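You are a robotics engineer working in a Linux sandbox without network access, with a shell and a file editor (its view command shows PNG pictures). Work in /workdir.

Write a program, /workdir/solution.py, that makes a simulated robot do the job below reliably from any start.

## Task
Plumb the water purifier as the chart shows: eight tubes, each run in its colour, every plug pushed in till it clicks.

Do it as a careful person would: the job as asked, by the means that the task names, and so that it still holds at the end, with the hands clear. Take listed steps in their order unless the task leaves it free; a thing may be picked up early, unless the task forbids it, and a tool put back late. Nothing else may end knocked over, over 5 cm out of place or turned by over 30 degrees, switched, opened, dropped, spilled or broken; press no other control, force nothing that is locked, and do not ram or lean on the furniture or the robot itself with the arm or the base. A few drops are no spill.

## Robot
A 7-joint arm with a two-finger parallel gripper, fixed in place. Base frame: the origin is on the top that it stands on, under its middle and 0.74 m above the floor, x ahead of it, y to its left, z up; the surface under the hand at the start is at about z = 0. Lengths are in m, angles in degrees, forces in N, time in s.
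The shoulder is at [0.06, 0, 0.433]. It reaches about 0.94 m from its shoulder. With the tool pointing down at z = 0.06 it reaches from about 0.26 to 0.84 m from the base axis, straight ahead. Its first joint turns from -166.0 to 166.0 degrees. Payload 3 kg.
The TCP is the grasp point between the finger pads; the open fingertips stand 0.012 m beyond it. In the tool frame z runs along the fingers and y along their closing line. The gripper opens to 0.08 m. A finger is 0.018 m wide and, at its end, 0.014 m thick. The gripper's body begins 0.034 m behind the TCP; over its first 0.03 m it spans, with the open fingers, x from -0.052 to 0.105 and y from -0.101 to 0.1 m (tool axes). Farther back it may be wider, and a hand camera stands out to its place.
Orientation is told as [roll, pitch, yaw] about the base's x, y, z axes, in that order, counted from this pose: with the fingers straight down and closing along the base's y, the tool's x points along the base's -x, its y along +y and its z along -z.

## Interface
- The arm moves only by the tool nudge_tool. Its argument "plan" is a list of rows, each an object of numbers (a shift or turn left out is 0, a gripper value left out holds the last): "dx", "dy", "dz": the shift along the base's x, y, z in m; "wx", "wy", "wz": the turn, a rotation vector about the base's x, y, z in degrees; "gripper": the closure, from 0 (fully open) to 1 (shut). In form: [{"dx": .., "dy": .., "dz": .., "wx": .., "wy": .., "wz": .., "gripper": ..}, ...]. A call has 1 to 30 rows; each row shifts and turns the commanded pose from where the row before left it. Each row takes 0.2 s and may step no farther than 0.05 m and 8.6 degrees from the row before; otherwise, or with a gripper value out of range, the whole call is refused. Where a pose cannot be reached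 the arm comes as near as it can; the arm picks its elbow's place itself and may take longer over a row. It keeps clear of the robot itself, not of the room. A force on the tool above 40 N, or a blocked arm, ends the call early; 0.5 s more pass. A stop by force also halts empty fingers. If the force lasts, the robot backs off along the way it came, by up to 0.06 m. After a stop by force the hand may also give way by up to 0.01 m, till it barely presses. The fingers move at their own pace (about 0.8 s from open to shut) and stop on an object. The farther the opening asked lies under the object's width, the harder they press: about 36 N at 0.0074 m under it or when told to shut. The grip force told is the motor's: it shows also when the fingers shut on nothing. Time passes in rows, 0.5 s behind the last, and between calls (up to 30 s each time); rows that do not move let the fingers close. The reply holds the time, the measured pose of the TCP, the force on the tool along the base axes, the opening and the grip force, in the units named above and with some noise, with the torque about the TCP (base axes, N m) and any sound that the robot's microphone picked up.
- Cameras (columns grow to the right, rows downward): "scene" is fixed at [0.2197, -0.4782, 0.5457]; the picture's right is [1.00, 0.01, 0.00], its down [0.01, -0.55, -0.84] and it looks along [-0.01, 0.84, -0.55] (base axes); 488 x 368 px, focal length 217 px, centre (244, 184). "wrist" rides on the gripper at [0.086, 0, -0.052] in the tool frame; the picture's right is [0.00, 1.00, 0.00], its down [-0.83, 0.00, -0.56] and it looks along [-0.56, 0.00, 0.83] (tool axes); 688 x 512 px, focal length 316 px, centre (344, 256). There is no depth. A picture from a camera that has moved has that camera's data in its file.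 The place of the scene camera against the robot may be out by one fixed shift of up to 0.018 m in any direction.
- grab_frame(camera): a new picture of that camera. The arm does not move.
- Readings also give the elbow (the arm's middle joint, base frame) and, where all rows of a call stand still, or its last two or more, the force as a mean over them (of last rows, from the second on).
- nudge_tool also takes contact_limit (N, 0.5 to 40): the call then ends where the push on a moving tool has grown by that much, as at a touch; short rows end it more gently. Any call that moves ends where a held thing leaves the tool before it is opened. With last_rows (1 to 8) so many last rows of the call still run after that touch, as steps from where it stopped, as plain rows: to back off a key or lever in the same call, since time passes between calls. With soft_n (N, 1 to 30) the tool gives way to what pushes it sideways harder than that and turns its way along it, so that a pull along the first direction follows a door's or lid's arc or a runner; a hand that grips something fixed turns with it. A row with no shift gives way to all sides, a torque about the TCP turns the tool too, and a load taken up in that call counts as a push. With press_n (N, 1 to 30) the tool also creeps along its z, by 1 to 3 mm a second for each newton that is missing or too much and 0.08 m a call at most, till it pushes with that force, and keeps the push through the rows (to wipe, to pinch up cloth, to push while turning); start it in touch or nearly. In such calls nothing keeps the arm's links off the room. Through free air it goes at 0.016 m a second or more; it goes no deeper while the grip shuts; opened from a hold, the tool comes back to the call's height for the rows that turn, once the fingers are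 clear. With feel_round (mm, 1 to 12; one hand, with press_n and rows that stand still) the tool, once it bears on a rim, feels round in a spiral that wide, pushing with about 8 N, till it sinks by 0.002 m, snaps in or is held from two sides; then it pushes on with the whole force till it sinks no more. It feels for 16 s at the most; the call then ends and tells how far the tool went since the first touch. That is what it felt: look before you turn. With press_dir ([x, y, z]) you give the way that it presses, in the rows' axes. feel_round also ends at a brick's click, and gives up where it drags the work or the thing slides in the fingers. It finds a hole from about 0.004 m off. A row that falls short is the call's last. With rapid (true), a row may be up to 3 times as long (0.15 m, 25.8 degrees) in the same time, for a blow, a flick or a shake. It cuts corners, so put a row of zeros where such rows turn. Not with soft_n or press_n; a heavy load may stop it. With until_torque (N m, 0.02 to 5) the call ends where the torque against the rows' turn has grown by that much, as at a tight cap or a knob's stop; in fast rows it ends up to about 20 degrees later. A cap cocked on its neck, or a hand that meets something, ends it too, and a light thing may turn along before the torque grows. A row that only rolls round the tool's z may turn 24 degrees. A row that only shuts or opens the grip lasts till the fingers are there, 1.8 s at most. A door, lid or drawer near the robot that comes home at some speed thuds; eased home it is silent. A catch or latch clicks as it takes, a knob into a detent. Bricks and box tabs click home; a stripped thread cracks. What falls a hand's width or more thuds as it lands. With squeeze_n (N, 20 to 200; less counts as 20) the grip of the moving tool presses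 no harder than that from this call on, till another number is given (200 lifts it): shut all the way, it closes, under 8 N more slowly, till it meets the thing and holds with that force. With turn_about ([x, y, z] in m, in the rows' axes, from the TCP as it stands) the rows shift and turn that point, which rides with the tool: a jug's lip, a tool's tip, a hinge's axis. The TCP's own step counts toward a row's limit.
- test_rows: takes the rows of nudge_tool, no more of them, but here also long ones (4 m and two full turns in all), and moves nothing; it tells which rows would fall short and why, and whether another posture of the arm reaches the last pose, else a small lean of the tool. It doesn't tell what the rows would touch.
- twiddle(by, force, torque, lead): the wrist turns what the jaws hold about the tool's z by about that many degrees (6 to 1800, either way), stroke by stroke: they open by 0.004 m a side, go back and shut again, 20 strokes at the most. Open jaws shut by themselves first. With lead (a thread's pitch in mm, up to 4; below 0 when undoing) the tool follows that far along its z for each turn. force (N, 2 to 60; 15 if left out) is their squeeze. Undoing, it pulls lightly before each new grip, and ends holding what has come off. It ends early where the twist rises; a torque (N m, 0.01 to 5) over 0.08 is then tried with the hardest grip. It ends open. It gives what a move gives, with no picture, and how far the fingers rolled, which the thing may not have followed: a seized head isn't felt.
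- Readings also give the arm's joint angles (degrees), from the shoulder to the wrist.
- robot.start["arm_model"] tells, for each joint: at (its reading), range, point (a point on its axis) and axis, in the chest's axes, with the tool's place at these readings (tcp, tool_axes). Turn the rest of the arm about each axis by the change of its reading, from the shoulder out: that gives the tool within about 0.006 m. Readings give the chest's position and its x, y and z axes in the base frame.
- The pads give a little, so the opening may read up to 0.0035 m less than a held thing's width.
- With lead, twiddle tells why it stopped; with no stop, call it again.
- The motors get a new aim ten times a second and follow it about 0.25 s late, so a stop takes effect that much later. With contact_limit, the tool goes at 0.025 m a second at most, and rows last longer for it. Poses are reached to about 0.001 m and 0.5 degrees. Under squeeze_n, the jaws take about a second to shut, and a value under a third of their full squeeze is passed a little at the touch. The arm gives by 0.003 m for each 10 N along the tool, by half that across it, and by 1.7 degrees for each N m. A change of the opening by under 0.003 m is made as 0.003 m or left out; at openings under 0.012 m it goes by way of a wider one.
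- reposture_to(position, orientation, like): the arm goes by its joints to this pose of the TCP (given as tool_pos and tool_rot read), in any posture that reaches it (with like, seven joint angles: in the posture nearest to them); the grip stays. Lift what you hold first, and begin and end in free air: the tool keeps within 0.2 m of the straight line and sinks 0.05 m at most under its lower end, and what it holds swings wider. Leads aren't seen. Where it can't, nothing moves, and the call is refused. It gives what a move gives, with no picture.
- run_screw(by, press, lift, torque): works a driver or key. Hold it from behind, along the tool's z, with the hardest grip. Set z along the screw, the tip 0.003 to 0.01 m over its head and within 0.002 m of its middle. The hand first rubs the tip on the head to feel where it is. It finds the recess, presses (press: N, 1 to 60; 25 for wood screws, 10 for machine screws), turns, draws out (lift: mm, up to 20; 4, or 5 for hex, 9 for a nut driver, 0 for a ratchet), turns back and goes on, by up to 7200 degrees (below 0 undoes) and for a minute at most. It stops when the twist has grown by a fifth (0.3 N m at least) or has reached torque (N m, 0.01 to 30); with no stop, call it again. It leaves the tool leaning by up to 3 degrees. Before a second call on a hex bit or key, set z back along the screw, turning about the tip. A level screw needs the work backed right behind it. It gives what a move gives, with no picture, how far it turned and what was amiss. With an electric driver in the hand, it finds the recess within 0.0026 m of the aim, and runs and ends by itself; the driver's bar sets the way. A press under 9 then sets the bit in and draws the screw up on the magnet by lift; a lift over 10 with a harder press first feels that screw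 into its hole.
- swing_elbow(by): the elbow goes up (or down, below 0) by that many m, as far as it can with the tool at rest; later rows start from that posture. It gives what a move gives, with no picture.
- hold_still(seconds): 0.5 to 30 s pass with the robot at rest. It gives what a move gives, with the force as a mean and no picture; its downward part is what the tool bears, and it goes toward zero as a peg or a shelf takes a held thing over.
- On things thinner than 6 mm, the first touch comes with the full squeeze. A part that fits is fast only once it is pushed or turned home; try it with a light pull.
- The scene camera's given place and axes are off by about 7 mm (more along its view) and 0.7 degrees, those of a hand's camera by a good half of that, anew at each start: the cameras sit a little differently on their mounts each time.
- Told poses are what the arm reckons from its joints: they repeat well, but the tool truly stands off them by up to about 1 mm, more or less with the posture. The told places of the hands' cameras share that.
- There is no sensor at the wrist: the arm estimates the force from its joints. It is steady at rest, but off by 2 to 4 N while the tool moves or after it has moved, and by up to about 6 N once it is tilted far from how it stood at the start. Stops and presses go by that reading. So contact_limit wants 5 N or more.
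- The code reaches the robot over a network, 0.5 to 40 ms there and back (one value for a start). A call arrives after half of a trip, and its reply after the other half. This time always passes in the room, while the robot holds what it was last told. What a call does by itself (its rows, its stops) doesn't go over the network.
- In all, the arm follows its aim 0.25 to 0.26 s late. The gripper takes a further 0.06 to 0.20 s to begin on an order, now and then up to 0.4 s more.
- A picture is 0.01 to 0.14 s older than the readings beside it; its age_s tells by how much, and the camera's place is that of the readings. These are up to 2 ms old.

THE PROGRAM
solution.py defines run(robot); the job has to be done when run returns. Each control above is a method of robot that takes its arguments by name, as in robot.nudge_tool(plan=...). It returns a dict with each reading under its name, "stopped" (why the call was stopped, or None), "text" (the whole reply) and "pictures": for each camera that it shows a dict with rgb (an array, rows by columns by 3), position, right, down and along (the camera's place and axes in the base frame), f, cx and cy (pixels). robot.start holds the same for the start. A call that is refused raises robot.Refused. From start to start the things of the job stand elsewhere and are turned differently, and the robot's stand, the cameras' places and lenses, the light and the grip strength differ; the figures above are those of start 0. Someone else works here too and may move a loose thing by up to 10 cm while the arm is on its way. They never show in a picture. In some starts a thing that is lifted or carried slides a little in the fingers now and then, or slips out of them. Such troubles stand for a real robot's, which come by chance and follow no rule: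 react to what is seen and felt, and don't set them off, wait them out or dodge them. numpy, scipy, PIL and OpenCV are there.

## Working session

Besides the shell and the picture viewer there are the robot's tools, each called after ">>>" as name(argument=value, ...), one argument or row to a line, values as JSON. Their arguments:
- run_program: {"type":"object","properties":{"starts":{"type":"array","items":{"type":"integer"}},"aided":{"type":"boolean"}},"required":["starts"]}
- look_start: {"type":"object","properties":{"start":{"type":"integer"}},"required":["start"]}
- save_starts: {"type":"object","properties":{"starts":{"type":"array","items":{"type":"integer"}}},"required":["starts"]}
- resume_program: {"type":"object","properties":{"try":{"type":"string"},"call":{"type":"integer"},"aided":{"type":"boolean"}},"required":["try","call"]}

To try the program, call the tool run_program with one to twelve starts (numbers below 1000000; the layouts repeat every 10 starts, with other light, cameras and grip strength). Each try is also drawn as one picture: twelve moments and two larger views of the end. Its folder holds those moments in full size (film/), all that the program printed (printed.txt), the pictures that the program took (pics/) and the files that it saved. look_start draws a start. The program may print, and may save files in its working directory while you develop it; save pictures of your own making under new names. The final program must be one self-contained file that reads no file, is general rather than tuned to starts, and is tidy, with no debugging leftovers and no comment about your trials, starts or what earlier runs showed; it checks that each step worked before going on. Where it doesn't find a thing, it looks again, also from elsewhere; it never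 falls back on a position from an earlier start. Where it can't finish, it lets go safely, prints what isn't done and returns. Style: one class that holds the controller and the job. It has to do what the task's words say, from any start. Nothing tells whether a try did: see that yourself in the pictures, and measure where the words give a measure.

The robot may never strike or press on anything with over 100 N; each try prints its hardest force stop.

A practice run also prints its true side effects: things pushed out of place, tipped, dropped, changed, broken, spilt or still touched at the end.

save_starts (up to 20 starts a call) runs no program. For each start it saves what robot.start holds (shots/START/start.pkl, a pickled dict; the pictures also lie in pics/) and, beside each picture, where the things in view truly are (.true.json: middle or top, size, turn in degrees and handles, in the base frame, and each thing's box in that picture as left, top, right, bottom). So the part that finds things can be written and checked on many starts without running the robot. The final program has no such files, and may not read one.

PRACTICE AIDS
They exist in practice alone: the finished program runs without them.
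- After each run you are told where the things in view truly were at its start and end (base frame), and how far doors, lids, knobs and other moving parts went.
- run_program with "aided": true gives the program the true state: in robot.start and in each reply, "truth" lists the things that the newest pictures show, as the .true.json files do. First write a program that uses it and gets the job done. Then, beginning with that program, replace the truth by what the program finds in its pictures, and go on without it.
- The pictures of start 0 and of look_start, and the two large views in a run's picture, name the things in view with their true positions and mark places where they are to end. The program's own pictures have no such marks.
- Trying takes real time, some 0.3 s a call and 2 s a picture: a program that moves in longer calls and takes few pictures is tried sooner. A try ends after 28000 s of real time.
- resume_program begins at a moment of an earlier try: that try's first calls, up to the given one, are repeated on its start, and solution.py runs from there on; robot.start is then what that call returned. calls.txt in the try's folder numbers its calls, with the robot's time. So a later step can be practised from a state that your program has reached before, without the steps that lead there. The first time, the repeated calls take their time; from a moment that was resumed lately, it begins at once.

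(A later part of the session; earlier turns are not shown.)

```bash
cd /workdir; python3 lg.py '029_start7[236]' 0:20 x; tail -8 runs/029_start71/log.txt | cut -c1-150; tail -12 runs/029_start76/log.txt | cut -c1-150; grep -n "above 40\|40 N" runs/029*/trace.txt | cut -c1-420; python3 mo.py - 029_start70 448 1287 029_start79 692 1421 029_start75 105 1401 029_start72 0 029_start76 0
```

```text
##### 029_start72 steps 33 refused 2
39 blu-15 PARK blu -76,-194,8,26° st44 g0.8 to -65,-160 1.6 0.36 1
88 blu-15 PARK blu -220,-277,8,-134° st125 g2.6 to -65,-350 1.3 0.31 0.5
163 blu-15 PARK blu -54,-347,8,-62° st98 g2.4 to -65,-280 1.2 0.33 1
208 blu-15 PARK blu -75,-244,8,23° st8 g3.8 to -65,-340 1.3 0.38 1 |T something was under the hand
236 blu-15 PARK blu -82,-205,8,23° st44 g4.0 to -65,-290 1.3 0.36 1 |T something was under the hand
266 blu-15 PARK blu -83,-206,8,24° st44 g4.1 to -65,-290 1.3 0.36 1 |T something was under the hand
blu-12 blu=15 419 blu-14 PARK yel -140,-108,9,-18° st8 g0.2 to -115,-50 1.9 0.38 1
472 blu-11 PARK blu -94,-184,9,45° st8 g0.6 to -65,-260 0.7 0.38 1
blu-11 570 blu=14 MOVE -24,-94,13,49° st44 g1.9 to -90,-298 -20 0.1 1
blu=14 667 blu-13 PARK yel -162,255,8,0° st98 g1.7 to -90,340 1.9 0.33 1
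715 blu-13 PARK yel -90,303,8,4° st44 g1.7 to -115,70 2.2 0.36 1
766 blu-13 PARK yel -146,82,9,30° st143 g2.3 to -65,140 2.3 0.3 1
812 blu-13 PARK yel -141,-130,8,-23° st8 g0.2 to -90,290 2.4 0.38 1
870 blu-13 PARK yel -99,294,9,31° st8 g0.2 to -90,300 2.3 0.38 1
919 blu-13 PARK yel -96,303,8,26° st8 g0.2 to -90,310 2.2 0.38 1
969 blu-13 PARK yel -96,316,8,28° st8 g0.2 to -65,290 2.2 0.38 1

##### 029_start73 steps 34 refused 0
43 blu-15 |T no way was found to move the tube
"73 blu-15 PARK blu -141,-214,8,-16° st8 g0.6 to -90,-460 0.7 0.38 1
123 blu-15 @-123,-546,8,-30° H S18,-9,4 e no(-3.8,9.8,-8.9) OK
blu=12 240 blu-11 PARK blu -63,-377,8,23° st44 g0.7 to -65,-450 0.2 0.36 1
288 blu-11 PARK blu -65,-441,8,-0° st44 g0.8 to -65,-390 0.2 0.36 1
335 blu-11 PARK blu -67,-385,9,16° st107 g2.2 to -65,-450 0.2 0.32 1 |T the fingers closed to 0.0079 m
365 blu-11 PARK blu -67,-391,8,11° st80 g2.8 to -65,-450 0.2 0.34 1
412 blu-11 @-67,-434,8,4° PARK blu -66,-434,8,5° st44 g0.7 to -65,-390 0.2 0.36 1
462 blu-11 PARK blu -66,-401,8,-4° st116 g2.4 to -65,-450 0.2 0.32 1
509 blu-11 c8 PARK blu -71,-429,9,3° st71 g1.1 to -65,-390 0.2 0.34 1
554 blu-11 PARK blu -73,-415,8,-26° st107 g2.4 to -65,-450 0.2 0.32 1
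602 blu-11 PARK blu -66,-415,8,16° st71 g1.1 to -65,-390 0.2 0.34 1
649 blu-11 c11 PARK blu -72,-408,8,-7° st44 g1.1 to -65,-450 0.2 0.36 1
695 blu-11 PARK blu -62,-469,10,5° st53 g0.8 to -65,-450 0.2 0.35 1
741 blu-11 PARK blu -71,-415,8,32° st134 g2.1 to -65,-450 0.2 0.31 1
791 blu-11 PARK blu -68,-474,8,-11° st125 g1.9 to -65,-450 0.2 0.31 1
838 blu-11 PARK blu -65,-429,8,11° st134 g2.1 to -65,-450 0.2 0.31 1
884 blu-11 c10 PARK blu -70,-436,8,-11° st44 g1.0 to -65,-390 0.2 0.36 1

##### 029_start76 steps 7 refused 0
39 blu-15 PARK blu -104,-236,8,-43° st44 g1.1 to -65,-420 0.3 0.36 1
87 blu-12 c0 PARK blu -76,-373,9,3° st62 g2.8 to -90,-450 0.5 0.35 1
133 blu-15 @-128,222,8,33° H S20,-8,1 e no(-0.4,12.0,-13.7) OK
blu=12 260 blu-11 c1 PARK bla -76,-60,9,51° st71 g1.3 to -90,210 0.4 0.34 1 |T something was under the hand
287 blu-14 c7 PARK bla -79,-55,12,56° st116 g1.9 to -90,210 0.4 0.32 1
338 blu-11 c0 PARK yel -175,-173,10,-168° st116 g2.1 to -90,430 0.5 0.32 1 |T2 the arm found no way along the row

TROUBLE2 the arm found no way along the row
TROUBLE2 the arm found no way along the row
TROUBLE2 the arm found no way along the row
TROUBLE2 the arm found no way along the row
TROUBLE2 the arm found no way along the row
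TROUBLE2 the arm found no way along the row
TROUBLE2 the arm found no way along the row
TROUBLE2 the arm found no way along the row
TROUBLE2 the arm found no way along the row
TROUBLE2 the arm found no way along the row
TROUBLE2 the arm found no way along the row
TROUBLE2 the arm found no way along the row
TROUBLE2 the arm found no way along the row
TROUBLE2 the arm found no way along the row
TROUBLE2 the arm found no way along the row
TROUBLE2 the arm found no way along the row
TROUBLE2 the arm found no way along the row
TROUBLE2 the arm found no way along the row
TROUBLE2 the arm found no way along the row
TROUBLE2 the arm found no way along the row
runs/029_start73/trace.txt:273:345 nudge_tool {'plan': (1, {'dx': 0.0, 'dy': 0.0, 'dz': 0.0, 'wx': 0.0, 'wy': 0.0, 'wz': 0.0, 'gripper': 1.0})} => ['t: 551.1', 'tool_pos: [0.0875, -0.241, 0.0124]', 'tool_rot: [0.1, 0.0, -30.8]', 'force: [0.2, 0.9, 0.2]', 'mean force: [4.8, 2.53, 8.01]', 'grip_width: 0.0079', 'finger_force: 0.0', 'joint angles: [1.4, 64.3, -41.5, 155.6, 126.1, 47.7, -126.1]', "joints allow a turn abou
runs/029_start73/trace.txt:274:346 nudge_tool {'plan': (1, {'dx': 0.0, 'dy': 0.0, 'dz': 0.0, 'wx': 0.0, 'wy': 0.0, 'wz': 0.0, 'gripper': 0.675})} => ['t: 552.8', 'tool_pos: [0.0885, -0.2411, 0.0133]', 'tool_rot: [0.1, 0.0, -30.8]', 'force: [0.4, -0.2, -0.1]', 'mean force: [0.42, 0.33, 0.38]', 'grip_width: 0.0257', 'finger_force: 0.2', 'joint angles: [1.5, 64.1, -41.5, 155.7, 126.0, 47.6, -125.9]', "joints allow a tur
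runs/029_start73/trace.txt:275:347 nudge_tool {'plan': (1, {'dx': 0.0, 'dy': 0.0, 'dz': 0.02, 'wx': 0.0, 'wy': 0.0, 'wz': 0.0})} => ['t: 553.5', 'tool_pos: [0.0882, -0.2406, 0.033]', 'tool_rot: [0.0, -0.1, -30.8]', 'force: [1.1, 0.8, -0.5]', 'grip_width: 0.0257', 'finger_force: 0.1', 'joint angles: [3.3, 60.8, -44.4, 158.3, 123.3, 46.9, -125.2]', "joints allow a turn about the tool's z of: [320.0, -110.0]", 'stops so
runs/029_start73/trace.txt:276:348 nudge_tool {'plan': (1, {'dx': 0.0, 'dy': 0.0, 'dz': 0.02, 'wx': 0.0, 'wy': 0.0, 'wz': 0.0})} => ['t: 554.3', 'tool_pos: [0.0882, -0.2409, 0.0529]', 'tool_rot: [0.1, -0.1, -30.8]', 'force: [0.5, 0.2, -0.2]', 'grip_width: 0.0257', 'finger_force: 0.1', 'joint angles: [5.3, 57.3, -47.8, 160.7, 119.7, 45.9, -124.0]', "joints allow a turn about the tool's z of: [330.0, -110.0]", 'stops s
runs/029_start73/trace.txt:277:349 reposture_to {'position': [0.0882, -0.24089999999999995, 0.1194004256566611], 'orientation': [0.10937861090072949, 23.8999611766518, -30.755511665769784], 'like': [17.831738470838843, 48.722548772470475, -60.39070283651281, 163.53063924480426, 68.04653868495116, 39.91858747664057, -82.12443667790961]} => ['t: 556.3', 'tool_pos: [0.0882, -0.2409, 0.12]', 'tool_rot: [0.2, 23.8, -30.7]
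runs/029_start73/trace.txt:278:350 reposture_to {'position': [0.15197299084041316, -0.23129511604784642, 0.17940042565666112], 'orientation': [0.717478371545514, 26.642764262823825, -39.91810382275781], 'like': [42.275471523534605, 71.52158298119338, -79.92002968816207, 160.03568460997838, 66.6090973409721, 77.91310416909205, -68.9842568140755]} => ['t: 558.0', 'tool_pos: [0.1519, -0.2307, 0.1794]', 'tool_rot: [0.5, 
runs/029_start73/trace.txt:279:351 reposture_to {'position': [0.18385948626061976, -0.2264926740717697, 0.20940042565666114], 'orientation': [3.1805546814635168e-15, 22.000000000000018, -44.93370428076094], 'like': [49.13372156705039, 71.05446457591019, -88.03366094222011, 161.0059201003132, 65.2347267253902, 81.41343378438651, -61.072163501728376]} => ['t: 558.9', 'tool_pos: [0.1836, -0.2261, 0.209]', 'tool_rot: [0.
runs/029_start73/trace.txt:280:352 nudge_tool {'plan': (1, {'dx': 0.0, 'dy': 0.0, 'dz': 0.0, 'wx': 0.0, 'wy': 0.0, 'wz': 0.0, 'gripper': 0.0})} => ['t: 560.2', 'tool_pos: [0.1837, -0.2261, 0.2089]', 'tool_rot: [0.0, 22.1, -44.8]', 'force: [-0.2, -0.4, -0.1]', 'mean force: [-0.19, -0.39, -0.13]', 'grip_width: 0.0799', 'finger_force: 0.0', 'joint angles: [49.1, 67.3, -88.4, 161.3, 63.3, 78.2, -59.8]', "joints allow a t
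runs/029_start73/trace.txt:281:354 reposture_to {'position': [0.23709516572445388, -0.13065807323049936, 0.20940042565666112], 'orientation': [3.1805546814635168e-15, 34.999999999999986, -44.93370428076093], 'like': [64.20776197371235, 65.42384628917738, -87.48707723324308, 158.81634958383947, 57.817319165133945, 91.3926861971322, -42.58939112456303]} => ['t: 561.6', 'tool_pos: [0.2378, -0.13, 0.2098]', 'tool_rot: [-
runs/029_start73/trace.txt:282:356 reposture_to {'position': [0.35374366123686984, -0.05621490482023247, 0.20940042565666112], 'orientation': [-3.1805546814635168e-15, 22.000000000000018, -44.93370428076094], 'like': [83.31204852807416, 51.14304631129383, -89.92239556227557, 155.74629623750073, 63.53917026281, 75.79289130153967, -18.21976397437795]} => ['t: 563.1', 'tool_pos: [0.3534, -0.0562, 0.2095]', 'tool_rot: [0
runs/029_start73/trace.txt:283:358 reposture_to {'position': [0.39585435920759104, 0.028468939737371426, 0.20940042565666112], 'orientation': [0.0, 34.999999999999986, -44.933704280760935], 'like': [78.58609593312302, 44.925144338128256, -81.19345717132654, 144.49957292308721, 60.43015971028832, 85.00167540468068, -6.339039565014501]} => ['t: 564.4', 'tool_pos: [0.3962, 0.029, 0.2095]', 'tool_rot: [-0.2, 34.9, -45.0]
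runs/029_start73/trace.txt:284:360 reposture_to {'position': [0.5234966138954755, 0.11393133809268234, 0.20940042565666112], 'orientation': [-3.1805546814635168e-15, 22.000000000000018, -44.93370428076094], 'like': [77.89466933332926, 49.05681392085555, -72.8502331837712, 127.09606133489301, 66.02046530417321, 76.6925401819138, 9.450716474797286]} => ['t: 565.9', 'tool_pos: [0.5237, 0.1139, 0.2093]', 'tool_rot: [-0.3
runs/029_start73/trace.txt:285:362 reposture_to {'position': [0.5586933079147614, 0.1916851600651261, 0.20940042565666112], 'orientation': [0.0, 34.999999999999986, -44.933704280760935], 'like': [65.03942974823791, 48.46061401277079, -60.51079817978033, 111.49936102849983, 65.95581400502125, 87.1790465082342, 17.732729664851167]} => ['t: 567.3', 'tool_pos: [0.5584, 0.1919, 0.2094]', 'tool_rot: [-0.3, 35.2, -44.8]', '
runs/029_start73/trace.txt:286:364 reposture_to {'position': [0.6834335845434099, 0.27423885694537214, 0.20940042565666112], 'orientation': [-3.1805546814635168e-15, 22.000000000000007, -44.93370428076094], 'like': [58.02505188078375, 62.92671479798695, -58.1322948808624, 81.36981831056637, 68.47978505130982, 84.69582181101681, 33.52677454387486]} => ['t: 569.1', 'tool_pos: [0.6832, 0.2739, 0.2088]', 'tool_rot: [-0.1
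runs/029_start73/trace.txt:287:366 reposture_to {'position': [0.5516668178600892, 0.15385496013692895, 0.18816932899769104], 'orientation': [0.1732807793461805, 17.00353189480413, -43.528768357348724], 'like': [75.81474018393001, 48.55497703470777, -65.2348847839264, 122.28705578443682, 65.57932894200918, 68.0802711641477, 14.372155757519149]} => ['t: 576.6', 'tool_pos: [0.5522, 0.1538, 0.1877]', 'tool_rot: [0.5, 17.
runs/029_start73/trace.txt:288:367 reposture_to {'position': [0.3762892416735414, -0.00620509301383234, 0.16066176766127907], 'orientation': [0.2941714521328246, 10.200760470726843, -41.392955760135756], 'like': [92.35677524012904, 53.464225948581706, -78.4485038248863, 157.63280698580922, 81.10058339722328, 62.111079255494694, -16.33796239663085]} => ['t: 578.4', 'tool_pos: [0.3757, -0.0064, 0.161]', 'tool_rot: [0.4
runs/029_start73/trace.txt:289:368 reposture_to {'position': [0.24475605953363055, -0.12625013287690334, 0.1400310966589701], 'orientation': [0.2470147369016454, 29.09818348475049, -39.722725079504194], 'like': [59.69865572177701, 55.016822639323536, -72.60040259410847, 160.09979349830067, 67.45147865002485, 70.81027077415746, -43.55206317744456]} => ['t: 580.0', 'tool_pos: [0.2443, -0.126, 0.1399]', 'tool_rot: [0.5,
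runs/029_start73/trace.txt:290:369 reposture_to {'position': [0.1570672714403566, -0.20628015945228406, 0.1262773159907641], 'orientation': [0.09727205323600546, 25.698744664004987, -38.73892686084976], 'like': [39.58083516581947, 60.56966532089212, -67.60189354075168, 161.59776052135723, 72.47761755162041, 62.82970760597123, -65.7711815596888]} => ['t: 581.3', 'tool_pos: [0.1569, -0.2063, 0.1258]', 'tool_rot: [0.1, 
runs/029_start73/trace.txt:291:370 reposture_to {'position': [0.11322287739371967, -0.24629517273997437, 0.1194004256566611], 'orientation': [-3.1805546814635168e-15, 12.000000000000018, -38.253556119707774], 'like': [27.8299720389595, 59.779674313991904, -65.67373450060545, 164.18390302364782, 89.82423659854484, 54.07325709361652, -87.48314253989366]} => ['t: 582.6', 'tool_pos: [0.1132, -0.2463, 0.1191]', 'tool_rot:
runs/029_start73/trace.txt:292:371 reposture_to {'position': [0.11322287739371967, -0.24629517273997437, 0.06644372294793012], 'orientation': [0.0, 0.0, -38.253556119707774], 'like': [18.020226385022628, 61.956052991448225, -52.98603230264737, 162.00989878559378, 117.06976217448228, 52.3159277148393, -105.57747995496402]} => ['t: 584.0', 'tool_pos: [0.1137, -0.2467, 0.0665]', 'tool_rot: [0.0, 0.3, -38.5]', 'force: [0
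runs/029_start73/trace.txt:293:372 nudge_tool {'plan': (1, {'dx': 0.0, 'dy': 0.0, 'dz': 0.0, 'wx': 0.0, 'wy': 0.0, 'wz': 0.0, 'gripper': np.float64(0.745)})} => ['t: 585.3', 'tool_pos: [0.1134, -0.2467, 0.0661]', 'tool_rot: [0.0, 0.3, -38.5]', 'force: [0.0, -1.2, -0.4]', 'mean force: [0.02, -1.19, -0.42]', 'grip_width: 0.0205', 'finger_force: 0.0', 'joint angles: [17.3, 61.3, -52.8, 161.8, 116.5, 51.5, -105.4]', "joi
runs/029_start73/trace.txt:294:373 nudge_tool {'plan': (2, {'dx': -8.85613031401392e-05, 'dy': 0.00020241363001284105, 'dz': -0.009828138526034945, 'wx': -0.09312458661388646, 'wy': -0.11759186220562064, 'wz': 0.12322165862918902})} => ['t: 586.3', 'tool_pos: [0.113, -0.2453, 0.0466]', 'tool_rot: [0.0, -0.4, -38.0]', 'force: [1.1, 0.8, -0.7]', 'grip_width: 0.0205', 'finger_force: 0.1', 'joint angles: [15.1, 64.0, -49
runs/029_start73/trace.txt:295:374 nudge_tool {'plan': (1, {'dx': 0.00015601417560380648, 'dy': -0.0006966209179821054, 'dz': -0.00010939393644892047, 'wx': 0.0, 'wy': 0.0, 'wz': 0.0})} => ['t: 587.0', 'tool_pos: [0.1132, -0.2465, 0.0469]', 'tool_rot: [0.0, -0.4, -38.0]', 'force: [1.5, 1.3, -0.6]', 'grip_width: 0.0205', 'finger_force: 0.0', 'joint angles: [15.0, 64.1, -49.2, 159.7, 120.9, 52.3, -107.9]', "joints allo
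runs/029_start73/trace.txt:296:375 nudge_tool {'plan': (7, {'dx': 3.2681991028247295e-06, 'dy': 2.926103714652074e-05, 'dz': -0.004350896721724268, 'wx': 0.0, 'wy': 0.0, 'wz': 0.0}), 'contact_limit': 7} => ['t: 589.2', 'tool_pos: [0.1133, -0.2466, 0.0181]', 'tool_rot: [0.0, -0.4, -38.0]', 'force: [0.1, 0.3, 1.6]', 'grip_width: 0.0205', 'finger_force: 0.7', 'joint angles: [12.1, 68.2, -44.6, 156.1, 125.3, 52.8, -109.1
runs/029_start73/trace.txt:297:376 nudge_tool {'plan': (1, {'dx': 0.0, 'dy': 0.0, 'dz': 0.0, 'wx': 0.0, 'wy': 0.0, 'wz': 0.0, 'gripper': 1.0})} => ['t: 590.4', 'tool_pos: [0.1133, -0.2466, 0.0182]', 'tool_rot: [0.0, -0.4, -38.0]', 'force: [-0.1, 0.6, 0.4]', 'mean force: [-0.06, 0.5, 0.57]', 'grip_width: 0.005', 'finger_force: 32.7', 'joint angles: [12.2, 68.1, -44.6, 156.1, 125.3, 52.8, -109.1]', "joints allow a turn
runs/029_start73/trace.txt:298:377 nudge_tool {'plan': (2, {'dx': -3.856130314015575e-05, 'dy': 0.00015241363001282197, 'dz': 0.019121861473965066, 'wx': 3.8279053958024036, 'wy': 4.877212607517801, 'wz': -0.12628283718779013}), 'contact_limit': 12} => ['t: 592.4', 'tool_pos: [0.113, -0.2463, 0.0563]', 'tool_rot: [-0.1, 12.0, -38.2]', 'force: [0.3, 0.6, -1.0]', 'grip_width: 0.005', 'finger_force: 33.2', 'joint angles
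runs/029_start73/trace.txt:299:378 nudge_tool {'plan': (2, {'dx': -0.0027070948474778177, 'dy': -0.00660276810131764, 'dz': 0.01989797859208689, 'wx': 0.038420064676831386, 'wy': -0.03026269587558289, 'wz': -0.037173637891058854}), 'contact_limit': 12} => ['t: 594.7', 'tool_pos: [0.1079, -0.2589, 0.0953]', 'tool_rot: [-0.1, 12.0, -38.2]', 'force: [1.1, 1.6, -0.3]', 'grip_width: 0.005', 'finger_force: 33.2', 'joint an
< truncated lines 94-1997 >
...ion': [0.28816397613326183, 0.21092995458823133, 0.20957901980429933], 'orientation': [1.5530052155583578e-17, 21.999999999999993, -0.02723419804614235], 'like': [137.74982933413526, 20.070850574679508, -95.0181848439053, 157.71308650256762, 44.06244299457019, 52.88441933073218, 3.2631100388579113]} => ['t: 2513.5', 'tool_pos: [0.2884, 0.2108, 0.2098]', 'tool_r
runs/029_start79/trace.txt:1426:1732 reposture_to {'position': [0.2581272060146037, 0.13357947516322044, 0.20957901980429933], 'orientation': [-2.7954093880050443e-17, 34.999999999999986, -0.027234198046142362], 'like': [132.0843654444238, 18.828003925174883, -101.52435042478271, 161.70225313337988, 36.41751603140672, 63.386695810642244, -4.175206239598163]} => ['t: 2514.7', 'tool_pos: [0.2583, 0.1333, 0.21]', 'tool_
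runs/029_start79/trace.txt:1427:1734 reposture_to {'position': [0.2880658088297367, 0.004403889636964947, 0.20957901980429933], 'orientation': [-1.3977046940025222e-17, 21.999999999999993, -0.02723419804614238], 'like': [113.16350664963831, 66.64351116487552, -91.3303643741749, 165.75694786499062, 65.47530217823687, 82.23772108180184, -46.87302048405468]} => ['t: 2516.8', 'tool_pos: [0.288, 0.0044, 0.2098]', 'tool_ro
runs/029_start79/trace.txt:1428:1736 reposture_to {'position': [0.25800593003337124, -0.12156302419899176, 0.20957901980429933], 'orientation': [-4.503715125119238e-17, 35.000000000000014, -0.027234198046142393], 'like': [82.34133169655522, 63.049515884532035, -85.00262749288812, 160.48348877987368, 49.98479913843879, 75.82258226166053, -63.001371583937434]} => ['t: 2518.6', 'tool_pos: [0.2583, -0.1215, 0.2095]', 'to
runs/029_start79/trace.txt:1429:1738 reposture_to {'position': [0.28795061983149767, -0.2379327100017942, 0.20957901980429933], 'orientation': [7.143823991568446e-17, 21.999999999999993, -0.027234198046142372], 'like': [57.76235379641306, 58.25090853816789, -83.92474715391225, 153.51693208046487, 54.39385787490973, 61.292964912903365, -78.4621554300563]} => ['t: 2520.2', 'tool_pos: [0.2883, -0.2381, 0.2102]', 'tool_r
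runs/029_start79/trace.txt:1430:1740 reposture_to {'position': [0.2883161188772032, -0.06569817580378559, 0.18928746610868438], 'orientation': [0.028309000254032244, 35.02045834688388, 0.4258770121220555], 'like': [87.02852442541275, 56.22836840024734, -81.25302454189814, 157.5823459016949, 50.34837306590421, 74.39423420334165, -51.84883183040893]} => ['t: 2524.2', 'tool_pos: [0.2876, -0.0651, 0.1887]', 'tool_rot: [0
runs/029_start79/trace.txt:1431:1741 reposture_to {'position': [0.2883322377544063, 0.10670364839242878, 0.16837493221736888], 'orientation': [0.10288802405995186, 35.740415289219214, 0.7587993698248002], 'like': [98.60697165976562, 27.111342254546212, -71.43172494476208, 156.1217487941355, 42.886956278164355, 62.498998440701754, -16.209914930808214]} => ['t: 2525.8', 'tool_pos: [0.2888, 0.1071, 0.1678]', 'tool_rot: 
runs/029_start79/trace.txt:1432:1742 reposture_to {'position': [0.2883483566316094, 0.27910547258864316, 0.14746239832605337], 'orientation': [0.09462246135600001, 24.460259100294937, 1.0331668070747395], 'like': [97.45279333549298, 23.603581534636934, -47.622392320509746, 146.63278458433464, 50.81031021943845, 48.327621298855476, 3.80253534384922]} => ['t: 2527.3', 'tool_pos: [0.2884, 0.279, 0.147]', 'tool_rot: [-0.
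runs/029_start79/trace.txt:1433:1743 reposture_to {'position': [0.2883591025497448, 0.3940400220527861, 0.13352070906517638], 'orientation': [0.056097976719903964, -7.05976201573631, 1.1817662802418674], 'like': [105.82753901792668, 29.92415048622789, -34.98111568559847, 142.75211885354497, 45.32195592258002, 13.939121095267698, 29.42574502548879]} => ['t: 2528.8', 'tool_pos: [0.2879, 0.3946, 0.1338]', 'tool_rot: [-0
runs/029_start79/trace.txt:1434:1744 reposture_to {'position': [0.28836984846788016, 0.508974571516929, 0.11957901980429936], 'orientation': [1.987846675914698e-16, -14.579670207591422, 1.3776742797161285], 'like': [106.67269960168832, 41.87603379691163, -33.896611814116326, 125.46802683794954, 27.050243033899374, 16.773756995427345, 53.393163679612194]} => ['t: 2530.1', 'tool_pos: [0.2881, 0.5092, 0.1196]', 'tool_ro
runs/029_start79/trace.txt:1435:1745 reposture_to {'position': [0.28836984846788016, 0.508974571516929, 0.08057145669663238], 'orientation': [0.0, -26.579670207591427, 1.3776742797161288], 'like': [115.9420514404726, 54.28848306824756, -38.760589086243904, 124.33496788684927, 26.310160992027413, 9.0105649130566, 63.50267958301768]} => ['t: 2531.1', 'tool_pos: [0.2881, 0.5093, 0.0808]', 'tool_rot: [0.0, -26.6, 1.2]', 
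runs/029_start79/trace.txt:1436:1747 nudge_tool {'plan': (1, {'dx': 0.0, 'dy': 0.0, 'dz': 0.0, 'wx': 0.0, 'wy': 0.0, 'wz': 0.0, 'gripper': np.float64(0.6125)})} => ['t: 2532.5', 'tool_pos: [0.2884, 0.5092, 0.0808]', 'tool_rot: [-0.1, -26.7, 1.2]', 'force: [1.3, 1.4, 1.6]', 'mean force: [1.28, 1.52, 1.64]', 'grip_width: 0.0308', 'finger_force: 0.1', 'joint angles: [116.1, 54.3, -38.9, 124.4, 25.8, 9.2, 64.3]', "joints
runs/029_start79/trace.txt:1437:1748 nudge_tool {'plan': (3, {'dx': 0.0001250170003812768, 'dy': -0.000233908676392365, 'dz': -0.007606292543527147, 'wx': 0.04222798560913993, 'wy': -0.7041860161206589, 'wz': -0.09435762035308932})} => ['t: 2533.6', 'tool_pos: [0.2892, 0.5081, 0.0579]', 'tool_rot: [0.1, -28.8, 1.0]', 'force: [0.0, 1.0, 1.1]', 'grip_width: 0.0308', 'finger_force: 0.1', 'joint angles: [116.3, 58.9, -38
runs/029_start79/trace.txt:1438:1749 nudge_tool {'plan': (6, {'dx': -7.082483314269662e-05, 'dy': 6.637899513714999e-05, 'dz': -0.004986479605096905, 'wx': 0.0, 'wy': 0.0, 'wz': 0.0}), 'contact_limit': 7} => ['t: 2535.3', 'tool_pos: [0.2884, 0.5089, 0.0278]', 'tool_rot: [0.1, -28.8, 1.0]', 'force: [0.4, 0.8, 0.9]', 'grip_width: 0.0308', 'finger_force: 0.1', 'joint angles: [114.3, 62.8, -35.7, 119.6, 27.1, 5.8, 67.4]'
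runs/029_start79/trace.txt:1439:1750 nudge_tool {'plan': (1, {'dx': 0.0, 'dy': 0.0, 'dz': 0.0, 'wx': 0.0, 'wy': 0.0, 'wz': 0.0, 'gripper': 1.0})} => ['t: 2536.5', 'tool_pos: [0.2884, 0.5089, 0.0279]', 'tool_rot: [0.1, -28.8, 1.0]', 'force: [0.1, 0.2, 1.9]', 'mean force: [0.15, 0.41, 1.54]', 'grip_width: 0.0137', 'finger_force: 42.8', 'joint angles: [114.3, 62.8, -35.7, 119.6, 27.1, 5.8, 67.4]', "joints allow a turn a
runs/029_start79/trace.txt:1440:1751 nudge_tool {'plan': (2, {'dx': 0.0, 'dy': 0.0, 'dz': 0.014999999999999996, 'wx': -0.10975842088699735, 'wy': 5.998988987988117, 'wz': 0.009176657435440405}), 'contact_limit': 12} => ['t: 2538.4', 'tool_pos: [0.2875, 0.5086, 0.057]', 'tool_rot: [0.1, -16.4, 1.2]', 'force: [1.1, 2.6, 0.7]', 'grip_width: 0.0137', 'finger_force: 43.2', 'joint angles: [101.4, 50.2, -27.3, 121.7, 25.9, 
runs/029_start79/trace.txt:1441:1752 nudge_tool {'plan': (2, {'dx': 0.00044999999999999755, 'dy': 0.0001500000000000015, 'dz': 0.021289509902149704, 'wx': -0.0001765832898149701, 'wy': -0.20004940821140602, 'wz': -0.09034940436214303}), 'contact_limit': 12} => ['t: 2540.7', 'tool_pos: [0.2884, 0.5087, 0.0998]', 'tool_rot: [0.0, -17.2, 1.2]', 'force: [0.5, 1.4, 1.4]', 'grip_width: 0.0137', 'finger_force: 42.9', 'joint
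runs/029_start79/trace.txt:1442:1753 nudge_tool {'plan': (2, {'dx': 0.003306984940001944, 'dy': -0.022236157347614235, 'dz': -0.00011049009785028816, 'wx': 0.014294622887176535, 'wy': 1.3362862595304414, 'wz': -0.25478631841646493}), 'contact_limit': 12} => ['t: 2543.0', 'tool_pos: [0.2953, 0.4653, 0.1001]', 'tool_rot: [-0.1, -14.4, 0.5]', 'force: [0.4, 1.3, -1.1]', 'grip_width: 0.0137', 'finger_force: 42.4', 'joint 
runs/029_start79/trace.txt:1443:1754 reposture_to {'position': [0.29501396988000395, 0.46422768530477143, 0.09957901980429937], 'orientation': [0.07504390243923215, -14.528258148852522, 0.6698155803518685], 'like': [107.08526505558007, 42.88842632716146, -33.191421119656276, 130.58633685760523, 39.72496033025551, 11.839603439037235, 42.29124651563354]} => ['t: 2544.1', 'tool_pos: [0.2952, 0.4641, 0.0998]', 'tool_rot:
runs/029_start79/trace.txt:1444:1755 nudge_tool {'plan': (2, {'dx': 0.0032139698800038702, 'dy': -0.022272314695228456, 'dz': -0.00011049009785028816, 'wx': 0.11087173690996074, 'wy': 1.1225014752980707, 'wz': -0.06143296229251595}), 'contact_limit': 12} => ['t: 2546.4', 'tool_pos: [0.302, 0.4195, 0.0992]', 'tool_rot: [0.3, -12.3, 0.5]', 'force: [0.8, 1.4, 0.1]', 'grip_width: 0.0137', 'finger_force: 43.0', 'joint ang
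runs/029_start79/trace.txt:1445:1756 reposture_to {'position': [0.3016279397600078, 0.41955537060954295, 0.09957901980429937], 'orientation': [0.044431126598169314, -12.2566393570577, 0.3205508552287963], 'like': [108.32054986141591, 41.48148697654322, -34.604778716688536, 134.9768594661005, 55.6408105151132, 12.146790457876422, 26.19833842399705]} => ['t: 2547.4', 'tool_pos: [0.3017, 0.4197, 0.0993]', 'tool_rot: [0.
runs/029_start79/trace.txt:1446:1757 nudge_tool {'plan': (2, {'dx': 0.003270954820005813, 'dy': -0.022408472042842686, 'dz': 0.000139509902149712, 'wx': -0.0018957068647343892, 'wy': 1.2573775483121354, 'wz': -0.11359885909298882}), 'contact_limit': 12} => ['t: 2549.7', 'tool_pos: [0.3081, 0.3747, 0.0996]', 'tool_rot: [0.0, -9.9, 0.3]', 'force: [0.8, 0.5, 0.2]', 'grip_width: 0.0137', 'finger_force: 42.8', 'joint angl
runs/029_start79/trace.txt:1447:1758 reposture_to {'position': [0.3082419096400117, 0.3748830559143146, 0.09957901980429937], 'orientation': [3.1060104311167156e-18, -9.985243693183632, -0.02723419804614208], 'like': [110.97216633405843, 41.36178413104758, -38.35655015239519, 138.5492717459135, 70.87073299282817, 15.221743456941123, 10.638758784921894]} => ['t: 2550.7', 'tool_pos: [0.3082, 0.3752, 0.0997]', 'tool_rot
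runs/029_start79/trace.txt:1448:1759 nudge_tool {'plan': (2, {'dx': 0.013830563872516133, 'dy': -0.00016503611543925632, 'dz': -0.017579269092313967, 'wx': -0.006653773940690216, 'wy': -5.9926185542105275, 'wz': 0.036250136614673696}), 'contact_limit': 12} => ['t: 2553.0', 'tool_pos: [0.3366, 0.3746, 0.0643]', 'tool_rot: [-0.1, -21.8, 0.1]', 'force: [-1.0, -0.2, 1.7]', 'grip_width: 0.0137', 'finger_force: 43.1', 'joi
runs/029_start79/trace.txt:1449:1760 reposture_to {'position': [0.3358611277450323, 0.3748699277691214, 0.06454146181537201], 'orientation': [4.6590156466750734e-18, -21.985243693183637, -0.02723419804614238], 'like': [115.30247240683354, 56.717048993763015, -38.576524957553616, 130.91842133065143, 91.57002654616993, 9.450336921712891, -0.12659357877436336]} => ['t: 2554.0', 'tool_pos: [0.3361, 0.3756, 0.0648]', 'too
runs/029_start79/trace.txt:1450:1761 nudge_tool {'plan': (1, {'dx': 0.009761126615356216, 'dy': -0.0007348254949499726, 'dz': -0.020258538184627955, 'wx': -0.09271970249256892, 'wy': 0.01477834007097074, 'wz': -0.06468291145520928}), 'contact_limit': 12} => ['t: 2555.4', 'tool_pos: [0.3454, 0.3734, 0.0443]', 'tool_rot: [0.1, -22.1, -0.1]', 'force: [0.3, -0.7, -1.2]', 'grip_width: 0.0134', 'finger_force: 43.2', 'joint
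runs/029_start79/trace.txt:1451:1762 nudge_tool {'plan': (1, {'dx': 0.0004611266153562434, 'dy': 0.0014651745050500299, 'dz': 0.005241461815372036, 'wx': -0.09256303423457297, 'wy': 0.11485912353600923, 'wz': 0.03523613409167856})} => ['t: 2556.2', 'tool_pos: [0.3458, 0.3755, 0.0493]', 'tool_rot: [-0.2, -21.7, 0.0]', 'force: [0.6, -0.6, 0.3]', 'grip_width: 0.0134', 'finger_force: 43.0', 'joint angles: [109.3, 57.1, -
runs/029_start79/trace.txt:1452:1764 nudge_tool {'plan': (1, {'dx': 6.112661535623225e-05, 'dy': -0.0006348254949499613, 'dz': -0.009758538184627947, 'wx': 0.18557424932928399, 'wy': -0.28528750378962126, 'wz': 0.04717764397421596})} => ['t: 2556.9', 'tool_pos: [0.3461, 0.3755, 0.0397]', 'tool_rot: [0.2, -22.2, 0.0]', 'force: [-0.6, 1.2, 0.4]', 'grip_width: 0.0134', 'finger_force: 42.9', 'joint angles: [108.4, 58.7, 
runs/029_start79/trace.txt:1453:1766 nudge_tool {'plan': (1, {'dx': -0.0002388733846437846, 'dy': -0.0006348254949499544, 'dz': 0.004841461815372038, 'wx': -0.18526448915105337, 'wy': 0.21480013856375257, 'wz': -0.10245517606942532})} => ['t: 2557.7', 'tool_pos: [0.3466, 0.3743, 0.0443]', 'tool_rot: [-0.2, -21.8, 0.1]', 'force: [0.3, 0.0, -0.4]', 'grip_width: 0.0134', 'finger_force: 42.9', 'joint angles: [108.5, 57.7
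runs/029_start79/trace.txt:1454:1768 nudge_tool {'plan': (1, {'dx': 0.00570992063330971, 'dy': -0.0004172261510576719, 'dz': 0.002261340966951859, 'wx': 0.18568753009952005, 'wy': -0.2855596517318547, 'wz': -0.05796431938090361})} => ['t: 2558.6', 'tool_pos: [0.3514, 0.3744, 0.0464]', 'tool_rot: [0.1, -22.2, 0.0]', 'force: [2.2, 0.9, -0.1]', 'grip_width: 0.0134', 'finger_force: 43.0', 'joint angles: [108.0, 57.7, -33
runs/029_start79/trace.txt:1455:1769 nudge_tool {'plan': (1, {'dx': 0.0006369444433168246, 'dy': -0.00036205830574033665, 'dz': 0.00011293867686630318, 'wx': 0.0, 'wy': 0.0, 'wz': 0.0})} => ['t: 2559.3', 'tool_pos: [0.3522, 0.374, 0.0465]', 'tool_rot: [0.1, -22.2, 0.0]', 'force: [1.8, 2.0, 0.9]', 'grip_width: 0.0134', 'finger_force: 43.2', 'joint angles: [107.9, 57.7, -33.8, 126.9, 94.2, 5.9, -5.8]', "joints allow a 
runs/029_start79/trace.txt:1456:1770 nudge_tool {'plan': (12, {'dx': 0.0009999998870323967, 'dy': -4.7532640714656153e-07, 'dz': 0.0, 'wx': 0.0, 'wy': 0.0, 'wz': 0.0}), 'contact_limit': 10} => ['t: 2562.2', 'tool_pos: [0.363, 0.3736, 0.0467]', 'tool_rot: [0.1, -22.1, 0.0]', 'force: [-3.2, -0.9, 1.2]', 'grip_width: 0.0134', 'finger_force: 42.9', 'joint angles: [106.7, 58.1, -34.2, 126.1, 93.4, 6.4, -6.1]', "joints all
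runs/029_start79/trace.txt:1457:1771 nudge_tool {'plan': (20, {'dx': 0.0009616339755519661, 'dy': -4.5709007422555066e-07, 'dz': 0.0, 'wx': 0.0, 'wy': 0.0, 'wz': 0.0})} => ['t: 2566.8', 'tool_pos: [0.3745, 0.374, 0.0465]', 'tool_rot: [0.1, -21.5, 0.0]', 'force: [-19.8, -0.5, 3.2]', 'mean force: [-19.42, 0.07, 2.97]', 'grip_width: 0.0134', 'finger_force: 43.3', 'joint angles: [106.0, 58.9, -35.4, 125.3, 92.7, 8.2, -6.
runs/029_start79/trace.txt:1458:1772 nudge_tool {'plan': (1, {'dx': -0.007333243653076457, 'dy': 3.4856847521166107e-06, 'dz': 0.0, 'wx': 0.0, 'wy': 0.0, 'wz': 0.0})} => ['t: 2567.5', 'tool_pos: [0.3744, 0.3739, 0.0465]', 'tool_rot: [0.1, -21.8, 0.0]', 'force: [-4.0, 2.9, -0.4]', 'grip_width: 0.0134', 'finger_force: 42.7', 'joint angles: [105.9, 58.9, -35.2, 125.2, 93.3, 7.8, -6.9]', "joints allow a turn about the to
runs/029_start79/trace.txt:1459:1773 nudge_tool {'plan': (1, {'dx': 0.0, 'dy': 0.0, 'dz': 0.0, 'wx': 0.0, 'wy': 0.0, 'wz': 0.0, 'gripper': 0.675})} => ['t: 2568.8', 'tool_pos: [0.3745, 0.3738, 0.0465]', 'tool_rot: [0.2, -21.8, 0.0]', 'force: [0.5, 2.5, 1.0]', 'mean force: [0.22, 2.64, 0.97]', 'grip_width: 0.0263', 'finger_force: 0.1', 'joint angles: [105.9, 58.9, -35.2, 125.2, 93.3, 7.8, -6.9]', "joints allow a turn 
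```

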